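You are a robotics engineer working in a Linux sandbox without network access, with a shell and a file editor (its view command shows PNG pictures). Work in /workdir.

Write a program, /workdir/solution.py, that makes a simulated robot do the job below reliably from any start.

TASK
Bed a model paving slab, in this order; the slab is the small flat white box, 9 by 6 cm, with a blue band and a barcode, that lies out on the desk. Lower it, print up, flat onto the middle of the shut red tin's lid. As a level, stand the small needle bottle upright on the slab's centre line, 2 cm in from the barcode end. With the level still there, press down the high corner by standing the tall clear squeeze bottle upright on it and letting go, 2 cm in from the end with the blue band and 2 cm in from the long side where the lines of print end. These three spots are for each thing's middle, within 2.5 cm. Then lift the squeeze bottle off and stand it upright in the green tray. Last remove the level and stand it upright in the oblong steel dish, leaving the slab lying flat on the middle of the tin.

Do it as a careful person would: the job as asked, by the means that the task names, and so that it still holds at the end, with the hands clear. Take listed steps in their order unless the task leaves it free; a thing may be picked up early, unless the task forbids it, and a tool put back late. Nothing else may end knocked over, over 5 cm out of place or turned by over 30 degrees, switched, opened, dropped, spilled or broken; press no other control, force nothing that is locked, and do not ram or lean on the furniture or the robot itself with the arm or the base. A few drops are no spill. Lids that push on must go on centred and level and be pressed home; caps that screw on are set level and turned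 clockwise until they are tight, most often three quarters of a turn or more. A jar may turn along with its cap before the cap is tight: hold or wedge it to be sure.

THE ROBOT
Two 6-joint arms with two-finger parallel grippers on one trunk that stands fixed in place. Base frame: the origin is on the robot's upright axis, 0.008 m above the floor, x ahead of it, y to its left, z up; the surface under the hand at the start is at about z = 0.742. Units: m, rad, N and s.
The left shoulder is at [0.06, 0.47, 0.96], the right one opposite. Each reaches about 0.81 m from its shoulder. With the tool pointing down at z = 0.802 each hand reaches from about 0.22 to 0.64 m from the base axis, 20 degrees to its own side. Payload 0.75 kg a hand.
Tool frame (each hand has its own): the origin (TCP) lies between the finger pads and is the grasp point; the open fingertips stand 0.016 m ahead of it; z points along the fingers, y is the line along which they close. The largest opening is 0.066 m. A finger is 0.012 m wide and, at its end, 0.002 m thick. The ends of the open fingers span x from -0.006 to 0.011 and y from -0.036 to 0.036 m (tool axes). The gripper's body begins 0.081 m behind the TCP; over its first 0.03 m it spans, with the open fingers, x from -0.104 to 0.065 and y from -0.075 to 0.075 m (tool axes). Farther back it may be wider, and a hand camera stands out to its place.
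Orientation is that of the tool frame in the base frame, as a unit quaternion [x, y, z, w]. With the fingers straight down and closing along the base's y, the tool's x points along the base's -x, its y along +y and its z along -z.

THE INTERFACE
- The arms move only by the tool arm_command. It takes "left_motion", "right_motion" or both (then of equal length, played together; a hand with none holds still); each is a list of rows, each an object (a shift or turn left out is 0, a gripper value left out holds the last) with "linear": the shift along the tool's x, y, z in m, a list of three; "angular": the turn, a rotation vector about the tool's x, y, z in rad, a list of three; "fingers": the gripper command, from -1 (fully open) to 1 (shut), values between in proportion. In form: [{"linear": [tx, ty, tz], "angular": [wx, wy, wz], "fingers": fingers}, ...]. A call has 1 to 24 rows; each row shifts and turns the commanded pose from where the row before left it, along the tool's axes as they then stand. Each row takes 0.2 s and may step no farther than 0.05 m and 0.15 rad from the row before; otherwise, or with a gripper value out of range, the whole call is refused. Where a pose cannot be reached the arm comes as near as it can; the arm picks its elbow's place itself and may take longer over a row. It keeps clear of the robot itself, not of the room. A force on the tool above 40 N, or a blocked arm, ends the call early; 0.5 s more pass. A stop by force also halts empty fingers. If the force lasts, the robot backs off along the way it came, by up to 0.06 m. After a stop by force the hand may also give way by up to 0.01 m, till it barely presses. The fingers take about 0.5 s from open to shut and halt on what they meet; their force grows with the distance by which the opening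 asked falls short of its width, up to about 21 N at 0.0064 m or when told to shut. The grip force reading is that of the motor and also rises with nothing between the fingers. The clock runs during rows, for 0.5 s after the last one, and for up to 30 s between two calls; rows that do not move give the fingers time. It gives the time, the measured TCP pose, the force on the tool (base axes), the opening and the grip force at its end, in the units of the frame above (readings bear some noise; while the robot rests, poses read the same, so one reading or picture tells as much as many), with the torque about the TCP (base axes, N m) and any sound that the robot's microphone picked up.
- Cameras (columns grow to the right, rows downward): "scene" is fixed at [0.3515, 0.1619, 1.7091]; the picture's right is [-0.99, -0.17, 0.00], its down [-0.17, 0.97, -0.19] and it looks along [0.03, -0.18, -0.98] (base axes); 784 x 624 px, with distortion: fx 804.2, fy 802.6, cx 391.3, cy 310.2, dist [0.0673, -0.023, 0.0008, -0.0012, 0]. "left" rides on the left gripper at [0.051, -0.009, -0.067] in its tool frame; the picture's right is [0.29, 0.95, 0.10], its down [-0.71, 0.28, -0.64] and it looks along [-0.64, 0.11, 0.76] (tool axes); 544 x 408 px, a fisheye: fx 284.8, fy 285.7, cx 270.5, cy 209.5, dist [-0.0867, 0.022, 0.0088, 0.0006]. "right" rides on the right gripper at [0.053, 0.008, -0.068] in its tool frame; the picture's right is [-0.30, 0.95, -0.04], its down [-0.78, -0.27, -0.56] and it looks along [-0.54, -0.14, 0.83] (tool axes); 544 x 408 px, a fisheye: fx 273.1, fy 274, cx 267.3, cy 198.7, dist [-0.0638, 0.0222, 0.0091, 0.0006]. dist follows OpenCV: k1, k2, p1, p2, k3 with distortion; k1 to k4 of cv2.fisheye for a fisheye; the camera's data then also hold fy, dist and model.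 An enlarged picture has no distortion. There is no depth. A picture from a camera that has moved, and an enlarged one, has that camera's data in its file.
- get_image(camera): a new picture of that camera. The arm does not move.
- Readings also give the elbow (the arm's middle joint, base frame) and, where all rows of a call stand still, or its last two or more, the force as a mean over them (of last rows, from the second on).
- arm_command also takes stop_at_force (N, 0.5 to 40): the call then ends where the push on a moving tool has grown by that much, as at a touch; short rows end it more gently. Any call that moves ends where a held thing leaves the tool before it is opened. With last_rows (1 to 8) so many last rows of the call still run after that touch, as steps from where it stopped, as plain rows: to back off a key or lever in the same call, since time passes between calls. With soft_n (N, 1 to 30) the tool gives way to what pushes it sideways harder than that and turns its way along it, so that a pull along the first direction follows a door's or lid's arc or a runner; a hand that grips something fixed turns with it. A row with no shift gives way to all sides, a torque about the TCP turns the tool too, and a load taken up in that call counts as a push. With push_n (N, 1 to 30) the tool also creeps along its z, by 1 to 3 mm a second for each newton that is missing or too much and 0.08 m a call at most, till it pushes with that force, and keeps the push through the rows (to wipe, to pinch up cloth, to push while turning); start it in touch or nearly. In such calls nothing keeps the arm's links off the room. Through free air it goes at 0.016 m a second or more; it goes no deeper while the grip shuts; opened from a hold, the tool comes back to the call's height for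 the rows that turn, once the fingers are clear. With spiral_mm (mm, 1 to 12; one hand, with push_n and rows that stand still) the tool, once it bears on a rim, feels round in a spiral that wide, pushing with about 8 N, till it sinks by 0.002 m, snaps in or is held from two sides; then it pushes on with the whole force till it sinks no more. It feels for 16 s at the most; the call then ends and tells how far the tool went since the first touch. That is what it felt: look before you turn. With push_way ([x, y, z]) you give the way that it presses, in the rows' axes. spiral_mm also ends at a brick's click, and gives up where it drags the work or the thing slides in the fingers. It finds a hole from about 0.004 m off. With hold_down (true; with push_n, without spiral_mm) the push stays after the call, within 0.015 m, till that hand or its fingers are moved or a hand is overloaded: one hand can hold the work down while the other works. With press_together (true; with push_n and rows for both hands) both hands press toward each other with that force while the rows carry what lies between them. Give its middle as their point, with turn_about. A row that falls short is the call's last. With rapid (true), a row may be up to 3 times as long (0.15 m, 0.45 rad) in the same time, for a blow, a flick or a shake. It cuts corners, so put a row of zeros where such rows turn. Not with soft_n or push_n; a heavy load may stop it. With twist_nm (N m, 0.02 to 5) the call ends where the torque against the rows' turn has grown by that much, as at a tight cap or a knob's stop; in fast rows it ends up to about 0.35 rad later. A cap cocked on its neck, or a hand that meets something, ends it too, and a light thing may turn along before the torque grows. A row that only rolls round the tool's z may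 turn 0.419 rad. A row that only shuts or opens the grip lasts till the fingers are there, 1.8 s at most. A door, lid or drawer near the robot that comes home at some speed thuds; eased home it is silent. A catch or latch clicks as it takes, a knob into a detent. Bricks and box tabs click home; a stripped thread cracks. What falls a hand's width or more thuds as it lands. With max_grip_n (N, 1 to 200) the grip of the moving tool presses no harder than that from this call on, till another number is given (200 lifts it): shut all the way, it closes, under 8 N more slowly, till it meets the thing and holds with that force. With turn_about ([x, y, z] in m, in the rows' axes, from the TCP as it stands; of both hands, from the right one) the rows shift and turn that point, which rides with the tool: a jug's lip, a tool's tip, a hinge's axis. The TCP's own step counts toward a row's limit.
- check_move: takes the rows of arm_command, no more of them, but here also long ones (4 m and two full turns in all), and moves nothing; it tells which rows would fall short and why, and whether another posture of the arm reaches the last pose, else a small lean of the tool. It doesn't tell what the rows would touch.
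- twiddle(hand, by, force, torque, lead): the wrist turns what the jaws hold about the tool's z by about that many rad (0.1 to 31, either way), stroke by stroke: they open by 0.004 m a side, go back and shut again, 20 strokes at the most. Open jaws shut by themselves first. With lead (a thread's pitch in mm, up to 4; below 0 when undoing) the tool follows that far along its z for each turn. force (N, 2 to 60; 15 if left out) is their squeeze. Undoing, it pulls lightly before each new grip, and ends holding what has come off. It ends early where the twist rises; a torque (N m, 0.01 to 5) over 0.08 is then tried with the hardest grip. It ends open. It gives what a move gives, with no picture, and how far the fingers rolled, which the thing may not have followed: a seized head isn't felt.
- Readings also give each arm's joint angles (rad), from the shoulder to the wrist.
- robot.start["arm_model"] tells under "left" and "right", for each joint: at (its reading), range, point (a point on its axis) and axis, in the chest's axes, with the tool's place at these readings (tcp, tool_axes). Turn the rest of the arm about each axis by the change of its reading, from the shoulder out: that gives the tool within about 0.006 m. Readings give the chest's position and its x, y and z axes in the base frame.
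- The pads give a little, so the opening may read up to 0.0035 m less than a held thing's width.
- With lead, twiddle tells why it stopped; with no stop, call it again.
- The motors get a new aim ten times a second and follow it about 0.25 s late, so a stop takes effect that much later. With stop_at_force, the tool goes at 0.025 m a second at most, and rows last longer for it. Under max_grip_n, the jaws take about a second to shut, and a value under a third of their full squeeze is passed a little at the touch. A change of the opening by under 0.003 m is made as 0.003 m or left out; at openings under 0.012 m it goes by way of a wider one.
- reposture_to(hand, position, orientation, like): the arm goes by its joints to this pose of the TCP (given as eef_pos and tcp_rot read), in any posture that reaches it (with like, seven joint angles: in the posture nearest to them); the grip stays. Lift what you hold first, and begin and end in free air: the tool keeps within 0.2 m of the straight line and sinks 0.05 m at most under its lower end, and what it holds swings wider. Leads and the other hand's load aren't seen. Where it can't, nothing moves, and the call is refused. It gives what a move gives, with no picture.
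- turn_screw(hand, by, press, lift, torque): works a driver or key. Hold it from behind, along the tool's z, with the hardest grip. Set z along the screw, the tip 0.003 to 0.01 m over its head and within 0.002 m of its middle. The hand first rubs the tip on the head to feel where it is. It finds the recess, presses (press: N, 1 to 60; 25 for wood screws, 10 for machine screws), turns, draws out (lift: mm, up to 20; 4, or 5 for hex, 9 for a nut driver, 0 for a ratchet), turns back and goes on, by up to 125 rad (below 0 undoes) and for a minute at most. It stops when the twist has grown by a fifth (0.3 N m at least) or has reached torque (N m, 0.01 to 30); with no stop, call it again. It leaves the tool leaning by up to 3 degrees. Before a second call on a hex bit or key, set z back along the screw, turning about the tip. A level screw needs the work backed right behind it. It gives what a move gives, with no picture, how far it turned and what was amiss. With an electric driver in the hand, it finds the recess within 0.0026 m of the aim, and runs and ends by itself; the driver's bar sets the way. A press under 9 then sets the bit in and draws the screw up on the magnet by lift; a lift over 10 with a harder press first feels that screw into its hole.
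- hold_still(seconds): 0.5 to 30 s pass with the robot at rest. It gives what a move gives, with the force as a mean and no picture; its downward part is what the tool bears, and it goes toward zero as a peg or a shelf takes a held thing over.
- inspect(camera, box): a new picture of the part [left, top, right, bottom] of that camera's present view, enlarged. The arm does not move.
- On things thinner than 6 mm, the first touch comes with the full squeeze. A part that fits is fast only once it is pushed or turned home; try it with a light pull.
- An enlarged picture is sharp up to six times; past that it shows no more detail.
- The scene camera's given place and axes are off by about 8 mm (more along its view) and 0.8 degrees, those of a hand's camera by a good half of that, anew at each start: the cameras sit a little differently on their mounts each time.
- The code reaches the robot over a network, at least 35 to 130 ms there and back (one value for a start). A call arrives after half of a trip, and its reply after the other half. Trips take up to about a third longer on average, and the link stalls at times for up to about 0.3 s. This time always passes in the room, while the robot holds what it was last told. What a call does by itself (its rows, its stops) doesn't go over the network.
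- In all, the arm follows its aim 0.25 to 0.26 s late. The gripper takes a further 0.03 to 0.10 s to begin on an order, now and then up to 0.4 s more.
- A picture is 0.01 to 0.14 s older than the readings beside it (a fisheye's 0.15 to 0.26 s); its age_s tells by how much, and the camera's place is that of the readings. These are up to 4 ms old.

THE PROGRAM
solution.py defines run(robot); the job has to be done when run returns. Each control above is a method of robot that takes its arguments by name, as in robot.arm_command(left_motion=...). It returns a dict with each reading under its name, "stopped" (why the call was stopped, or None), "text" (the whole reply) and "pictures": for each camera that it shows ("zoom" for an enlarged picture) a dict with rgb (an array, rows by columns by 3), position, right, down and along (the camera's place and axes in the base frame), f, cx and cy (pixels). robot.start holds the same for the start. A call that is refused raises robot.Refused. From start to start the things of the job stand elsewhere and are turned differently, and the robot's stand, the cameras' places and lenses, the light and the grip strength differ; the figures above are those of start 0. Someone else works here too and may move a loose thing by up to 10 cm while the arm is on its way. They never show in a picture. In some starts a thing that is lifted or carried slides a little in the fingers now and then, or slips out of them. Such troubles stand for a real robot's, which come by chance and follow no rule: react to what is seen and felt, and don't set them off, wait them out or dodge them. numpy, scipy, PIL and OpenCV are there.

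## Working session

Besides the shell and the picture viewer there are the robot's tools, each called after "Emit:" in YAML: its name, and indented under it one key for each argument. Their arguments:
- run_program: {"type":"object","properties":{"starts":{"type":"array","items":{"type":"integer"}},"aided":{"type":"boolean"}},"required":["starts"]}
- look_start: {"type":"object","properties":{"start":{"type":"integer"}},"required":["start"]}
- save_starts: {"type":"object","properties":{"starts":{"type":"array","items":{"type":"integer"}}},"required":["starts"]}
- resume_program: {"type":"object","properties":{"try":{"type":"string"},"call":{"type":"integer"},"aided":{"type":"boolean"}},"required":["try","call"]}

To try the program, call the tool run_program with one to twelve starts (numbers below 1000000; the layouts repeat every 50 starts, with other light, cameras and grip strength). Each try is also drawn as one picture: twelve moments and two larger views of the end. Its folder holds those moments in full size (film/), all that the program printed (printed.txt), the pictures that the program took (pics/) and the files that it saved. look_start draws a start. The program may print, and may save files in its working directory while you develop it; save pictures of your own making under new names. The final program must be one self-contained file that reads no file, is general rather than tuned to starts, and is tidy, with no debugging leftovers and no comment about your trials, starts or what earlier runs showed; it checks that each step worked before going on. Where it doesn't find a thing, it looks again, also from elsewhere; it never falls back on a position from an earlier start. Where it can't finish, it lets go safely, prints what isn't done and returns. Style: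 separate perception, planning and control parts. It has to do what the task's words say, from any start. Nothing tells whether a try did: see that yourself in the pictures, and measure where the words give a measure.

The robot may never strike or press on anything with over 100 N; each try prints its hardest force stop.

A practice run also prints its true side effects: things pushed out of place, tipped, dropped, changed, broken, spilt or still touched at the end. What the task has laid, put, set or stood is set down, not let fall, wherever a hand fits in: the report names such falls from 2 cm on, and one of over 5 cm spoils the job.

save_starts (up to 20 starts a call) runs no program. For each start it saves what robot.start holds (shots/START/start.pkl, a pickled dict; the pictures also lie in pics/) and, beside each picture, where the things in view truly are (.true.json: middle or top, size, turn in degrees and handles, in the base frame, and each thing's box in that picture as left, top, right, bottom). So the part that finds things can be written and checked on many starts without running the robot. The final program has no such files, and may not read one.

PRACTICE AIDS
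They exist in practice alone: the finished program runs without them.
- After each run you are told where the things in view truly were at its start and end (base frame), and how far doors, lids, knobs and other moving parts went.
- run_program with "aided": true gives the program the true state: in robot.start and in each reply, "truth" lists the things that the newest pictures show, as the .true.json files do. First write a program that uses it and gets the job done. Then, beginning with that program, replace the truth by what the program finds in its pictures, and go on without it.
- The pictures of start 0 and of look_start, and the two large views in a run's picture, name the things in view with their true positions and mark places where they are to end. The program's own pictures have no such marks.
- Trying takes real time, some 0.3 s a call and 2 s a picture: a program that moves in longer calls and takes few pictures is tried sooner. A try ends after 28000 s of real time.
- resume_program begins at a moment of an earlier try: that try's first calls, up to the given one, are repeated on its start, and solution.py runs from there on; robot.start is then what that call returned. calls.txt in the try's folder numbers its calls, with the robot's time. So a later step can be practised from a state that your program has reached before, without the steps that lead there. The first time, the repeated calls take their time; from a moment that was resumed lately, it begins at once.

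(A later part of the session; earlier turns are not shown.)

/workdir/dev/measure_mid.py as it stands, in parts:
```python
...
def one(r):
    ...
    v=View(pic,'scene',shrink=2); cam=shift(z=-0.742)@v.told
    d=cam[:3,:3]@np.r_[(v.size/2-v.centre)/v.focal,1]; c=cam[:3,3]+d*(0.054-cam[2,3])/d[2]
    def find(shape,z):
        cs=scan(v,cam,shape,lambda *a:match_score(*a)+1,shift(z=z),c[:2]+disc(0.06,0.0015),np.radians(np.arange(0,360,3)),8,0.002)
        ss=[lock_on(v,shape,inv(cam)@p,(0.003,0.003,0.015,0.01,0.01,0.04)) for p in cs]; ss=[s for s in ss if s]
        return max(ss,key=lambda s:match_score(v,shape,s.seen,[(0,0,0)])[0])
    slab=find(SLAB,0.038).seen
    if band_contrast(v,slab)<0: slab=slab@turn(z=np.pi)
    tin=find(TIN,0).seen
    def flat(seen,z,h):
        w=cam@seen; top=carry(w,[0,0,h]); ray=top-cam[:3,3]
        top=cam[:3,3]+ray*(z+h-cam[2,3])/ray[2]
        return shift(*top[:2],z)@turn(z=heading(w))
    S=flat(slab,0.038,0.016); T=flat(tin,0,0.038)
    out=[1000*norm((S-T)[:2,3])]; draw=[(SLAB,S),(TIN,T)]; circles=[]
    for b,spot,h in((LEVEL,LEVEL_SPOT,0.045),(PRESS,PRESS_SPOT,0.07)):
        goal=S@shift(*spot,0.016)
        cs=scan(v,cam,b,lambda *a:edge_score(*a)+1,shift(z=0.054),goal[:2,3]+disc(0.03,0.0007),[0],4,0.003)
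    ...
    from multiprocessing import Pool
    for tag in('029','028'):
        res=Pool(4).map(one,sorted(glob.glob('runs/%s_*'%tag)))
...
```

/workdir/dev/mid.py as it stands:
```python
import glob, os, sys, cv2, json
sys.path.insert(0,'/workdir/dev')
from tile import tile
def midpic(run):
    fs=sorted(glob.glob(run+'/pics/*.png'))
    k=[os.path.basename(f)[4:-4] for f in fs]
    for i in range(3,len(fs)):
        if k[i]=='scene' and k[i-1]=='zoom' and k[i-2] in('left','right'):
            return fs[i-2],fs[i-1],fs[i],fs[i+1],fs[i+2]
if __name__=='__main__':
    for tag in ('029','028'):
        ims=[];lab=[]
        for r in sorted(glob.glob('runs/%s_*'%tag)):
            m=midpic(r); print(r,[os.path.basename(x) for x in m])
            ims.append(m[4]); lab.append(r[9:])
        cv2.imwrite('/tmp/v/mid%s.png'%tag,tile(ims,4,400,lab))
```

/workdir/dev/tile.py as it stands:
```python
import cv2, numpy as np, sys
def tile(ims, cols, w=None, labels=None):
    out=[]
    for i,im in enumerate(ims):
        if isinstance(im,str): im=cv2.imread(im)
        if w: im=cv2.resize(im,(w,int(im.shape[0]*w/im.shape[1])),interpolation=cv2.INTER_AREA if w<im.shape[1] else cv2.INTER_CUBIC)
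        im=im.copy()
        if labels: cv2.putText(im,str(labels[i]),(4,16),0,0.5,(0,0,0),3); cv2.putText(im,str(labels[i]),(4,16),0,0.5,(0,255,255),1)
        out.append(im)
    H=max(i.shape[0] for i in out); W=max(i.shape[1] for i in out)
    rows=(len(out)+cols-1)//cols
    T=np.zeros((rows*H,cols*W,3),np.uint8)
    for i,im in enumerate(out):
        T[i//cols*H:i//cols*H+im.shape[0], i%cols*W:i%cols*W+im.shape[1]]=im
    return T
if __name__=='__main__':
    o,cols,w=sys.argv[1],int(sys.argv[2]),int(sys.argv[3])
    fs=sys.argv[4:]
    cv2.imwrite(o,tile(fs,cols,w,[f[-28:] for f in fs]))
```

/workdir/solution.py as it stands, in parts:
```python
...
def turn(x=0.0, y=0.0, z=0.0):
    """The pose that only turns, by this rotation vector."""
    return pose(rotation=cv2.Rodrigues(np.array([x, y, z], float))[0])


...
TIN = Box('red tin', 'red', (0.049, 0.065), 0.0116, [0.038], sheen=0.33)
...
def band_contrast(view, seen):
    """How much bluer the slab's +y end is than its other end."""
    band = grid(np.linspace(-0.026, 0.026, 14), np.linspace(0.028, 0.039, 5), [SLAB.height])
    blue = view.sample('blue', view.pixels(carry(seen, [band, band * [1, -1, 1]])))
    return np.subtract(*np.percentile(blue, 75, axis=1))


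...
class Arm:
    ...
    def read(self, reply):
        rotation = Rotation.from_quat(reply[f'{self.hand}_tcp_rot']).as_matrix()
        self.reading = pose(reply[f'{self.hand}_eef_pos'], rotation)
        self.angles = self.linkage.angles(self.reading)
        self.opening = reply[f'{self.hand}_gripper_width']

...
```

View /tmp/v/meas029.png

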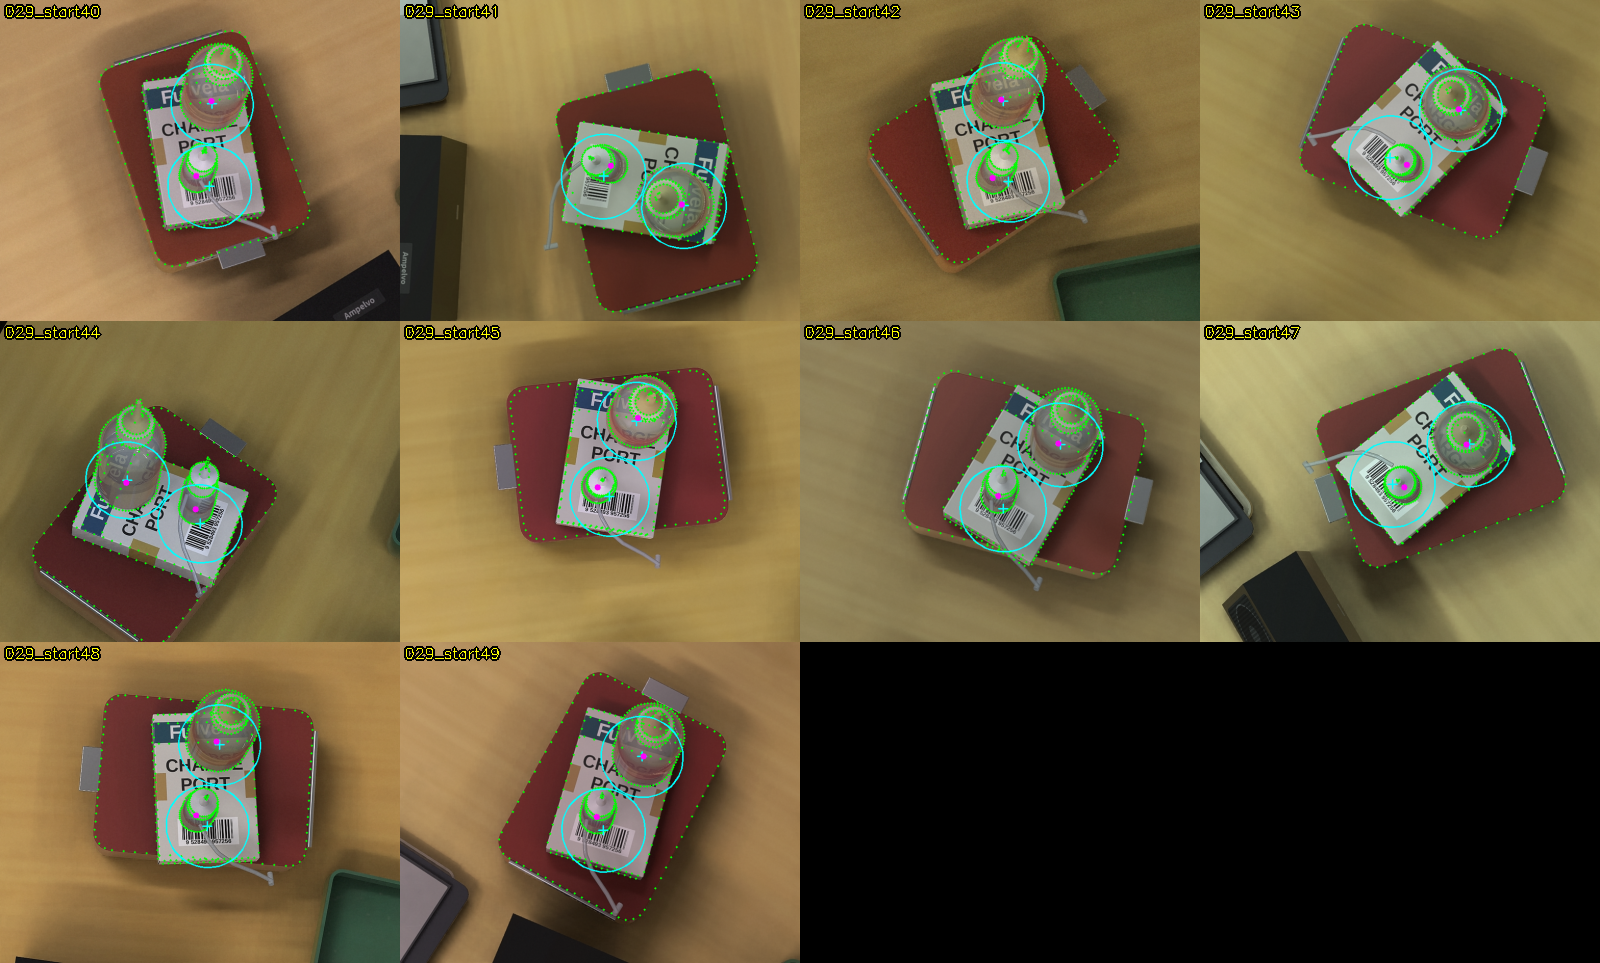

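View /tmp/v/meas028.png

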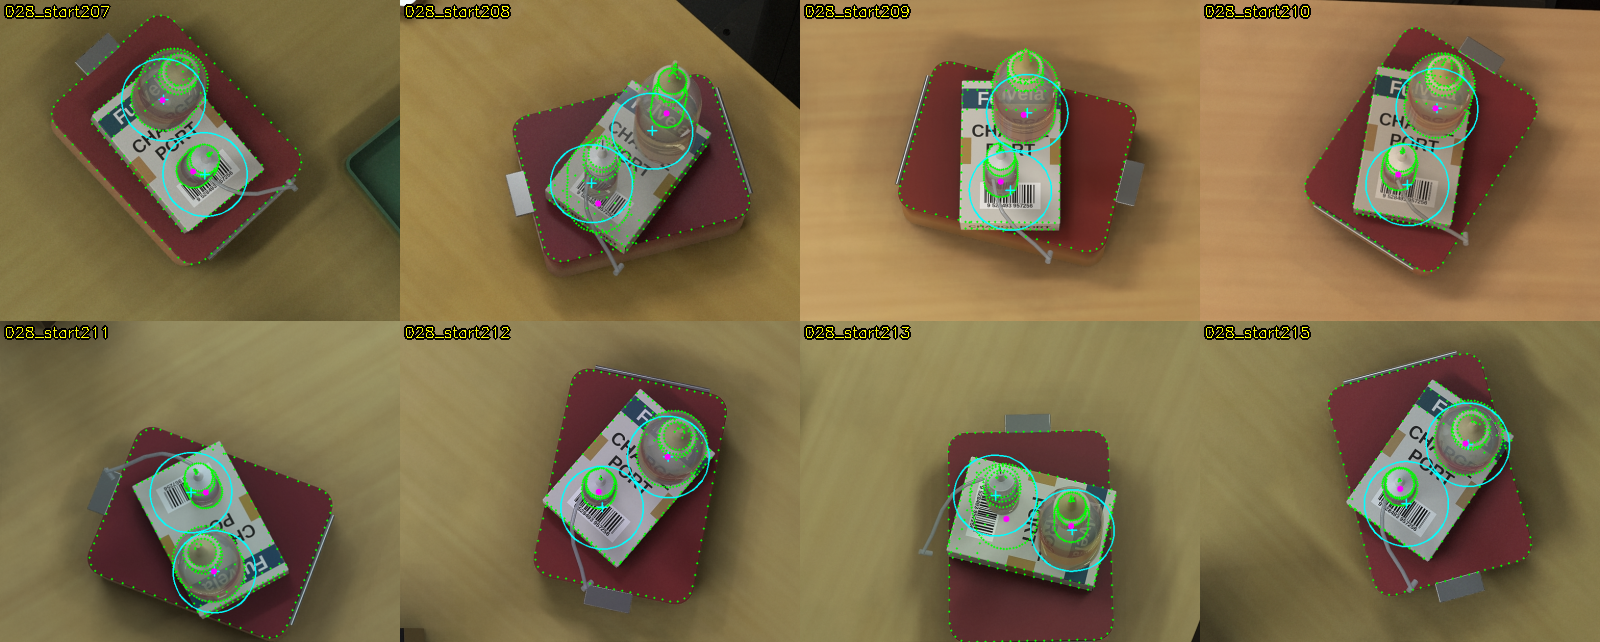

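```bash
cd /workdir && python3 - <<'E'
s=open('dev/measure_mid.py').read()
s=s.replace("    tin=find(TIN,0).seen\n","    print(name,'band',band_contrast(v,slab))\n    if name in('028_start208','028_start213'): slab=slab@turn(z=np.pi)\n    tin=find(TIN,0).seen\n").replace("for tag in('029','028')","for tag in('028',)")
open('dev/measure_mid.py','w').write(s)
E
OMP_NUM_THREADS=1 python3 dev/measure_mid.py; grep -n "band_contrast" solution.py; sed -n 851,908p solution.py; sed -n 940,1000p solution.py; md5sum solution.py runs/029_start49/solution.py; grep -n "open(\|truth\|imwrite\|pickle" solution.py
```

```text
028_start208 band 0.041575864
028_start211 band 0.42582732
028_start207 band 0.355491
028_start215 band 0.1508998
028_start210 band 0.122085914
028_start212 band 0.12386022
028_start209 band 0.1500421
028_start213 band 0.019640172
028_start207 slab 5 | needle axis 7 middle 17 | squeeze 1
028_start208 slab 3 | needle axis 6 middle 18 | squeeze 3
028_start209 slab 5 | needle axis 8 middle 16 | squeeze 3
028_start210 slab 6 | needle axis 8 middle 15 | squeeze 1
028_start211 slab 1 | needle axis 9 middle 15 | squeeze 0
028_start212 slab 3 | needle axis 10 middle 15 | squeeze 0
028_start213 slab 5 | needle axis 11 middle 13 | squeeze 4
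028_start215 slab 1 | needle axis 10 middle 14 | squeeze 2
545:def band_contrast(view, seen):
885:                self.band += band_contrast(view, each.seen) * (each.visible > 0.9)
    def near(self, view, shape, place, radius=0.014):
        """The sighting of a thing near a place, apart from what taller things hide; or None."""
        camera = self.world.camera(view)
        points = carry(place, shape.body)
        if (view.shows(view.pixels(carry(inv(camera), points))).mean() < 0.15
                or resolution(view, inv(camera) @ place) < (1300 if isinstance(shape, Bottle) else 450)):
            return None
        others = [carry(there, other.body) for other, there in self.world.places().items() if other is not shape]
        view = view.behind([carry(inv(camera), body) for body in others if body[:, 2].max() > points[:, 2].max()], 2)
        return sight(view, camera, shape, place, radius, 0 if isinstance(shape, Bottle) and stands(place) else 6)

    def candidates(self, view, shape, rest, spots, turns, count):
        """The places at which a thing's looks and size fit best."""
        return scan(view, self.world.camera(view), shape, search_score, rest, spots, turns, count, 0.02)

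    def find(self, view, shape, rest, spots, count):
        """Whether a thing rests at any of the spots; if so, it is taken to be there."""
        if isinstance(shape, Box):
            turns, flips = np.radians(np.arange(0, 180, 6)), (0, np.pi)
        else:
            turns, flips = (0,) if stands(rest) else np.radians(np.arange(0, 360, 6)), (0,)
        for place in self.candidates(view, shape, rest, spots, turns, count):
            close = self.enlarged(view, shape, place) if view.eye == 'scene' or isinstance(shape, Bottle) else view
            found = strongest(self.near(close, shape, spun(place, flip), 0.02) for flip in flips)
            if found and found.support > shape.sure + 0.1 and found.strength > 0.45 and self.adopt(found, rest):
                return True
        return False

    def take_in(self, view, sightings):
        """Fuse sightings, then read which way round the slab is; gives the things that were seen."""
        sightings = list(filter(None, sightings))
        seen = self.world.absorb(view, sightings)
        for each in sightings:
            if each.shape is SLAB and SLAB in seen:
                self.band += band_contrast(view, each.seen) * (each.visible > 0.9)
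                if self.band < 0:
                    self.band = -self.band
                    self.world.rests[SLAB] = self.world.rests[SLAB] @ turn(z=np.pi)
        return seen

    def check(self, view, shapes):
        """Which of the things a view shows at their places."""
        return self.take_in(view, [self.near(view, shape, place)
                                   for shape, place in self.world.places().items() if shape in shapes])

    def adopt(self, found, rest):
        """Take a thing to be where a search has found it; False if that doesn't fit the other pictures."""
        world, view, shape = self.world, found.view, found.shape
        world.put(shape, settled(world.camera(view) @ found.seen, rest))
        if shape is SLAB:
            self.band = 0.0
        if shape not in self.take_in(view, [found]):
            world.lose(shape)
        elif shape is LEVEL:
            angle = tether_turn(view, inv(world.camera(view)) @ world.place(LEVEL))
            world.rests[LEVEL] = world.rests[LEVEL] @ turn(z=angle)
        return shape in world.rests

    def survey(self, shapes):
        """Look over the desk with the scene camera; gives those of the things that weren't found."""
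        world, view = self.world, self.scene_view()
        seen = self.check(view, [shape for shape in THINGS if isinstance(shape, Box)])
        for shape in (PRESS, LEVEL):
            if shape in shapes and shape in world.rests and shape not in seen:
                seen |= self.check(self.enlarged(view, shape, world.place(shape)), [shape, SLAB])
        for shape in set(shapes) - seen:
            world.lose(shape)
        world.desk = DeskMap(view, world.camera(view))
        missing = [shape for shape in shapes
                   if shape not in seen and not self.search(view, shape, world.desk.likely_spots(shape))]
        world.desk.leave_out(world.places())
        return missing

    def search_below(self, arm, shape, spot):
        """Whether a hand's camera finds a thing on the desk around a spot."""
        view, spots = self.hand_view(arm), spot + disc(0.17, DeskMap.STEP)
        self.check(view, THINGS)
        pixels = view.pixels(carry(inv(self.world.camera(view)), on_desk(spots)))
        return self.search(view, shape, spots[view.shows(pixels)])

    def search(self, view, shape, spots):
        """Search a view for a thing, at those spots of the desk that are within reach, and on the flat things."""
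        places = self.world.places()
        spots = spots[np.min([arm.linkage.reach(spots) for arm in self.arms.values()], axis=0) < 0.85]
        for other, place in places.items():
            if place[2, 3] < 0.0005:
                spots = spots[other.beside(carry(inv(place), on_desk(spots))) > shape.width / 3]
        if shape is SLAB and TIN in places:
            if self.find(view, SLAB, shift(z=TIN.height), places[TIN][:2, 3] + disc(0.045, 0.003), 1):
                return True
        if self.find(view, shape, np.eye(4), spots, 5):
            return True
        if isinstance(shape, Box):
            return False
        beds = [(0, spots)] + [(box.floor, places[box][:2, 3] + disc(norm(box.half), DeskMap.STEP))
                               for box in (TRAY, TIN) if box in places]
        return self.find_on_top(view, shape) or any(self.find(view, shape, shift(z=height) @ shape.lying, bed, 3)
                                                    for height, bed in beds)

    def find_on_top(self, view, bottle):
        """Whether a bottle stands on or in one of the flat things; if so, it is taken to be there."""
        for box in (SLAB, DISH, TRAY, TIN):
            if box in self.world.rests:
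                top = self.world.place(box) @ shift(z=box.floor)
                found = self.near(self.enlarged(view, TRAY, top), bottle, top, norm(box.half))
                if found and self.adopt(found, shift(z=top[2, 3])):
                    if box.beside(carry(inv(top), self.world.place(bottle)[:3, 3])) < 0:
                        return True
                    self.world.lose(bottle)
        return False

# =============================================================================
# Planning
# =============================================================================

Plan = namedtuple('Plan', 'cost hand opening grip place')  # grip: the tool's pose in the frame of the thing
NO_PLAN = Plan(np.inf, None, None, None, None)
Gaps = namedtuple('Gaps', 'bottles boxes blocks clutter plate')

f9a4140d777b9cb28180eafe7ce6cf30  solution.py
f9a4140d777b9cb28180eafe7ce6cf30  runs/029_start49/solution.py
```

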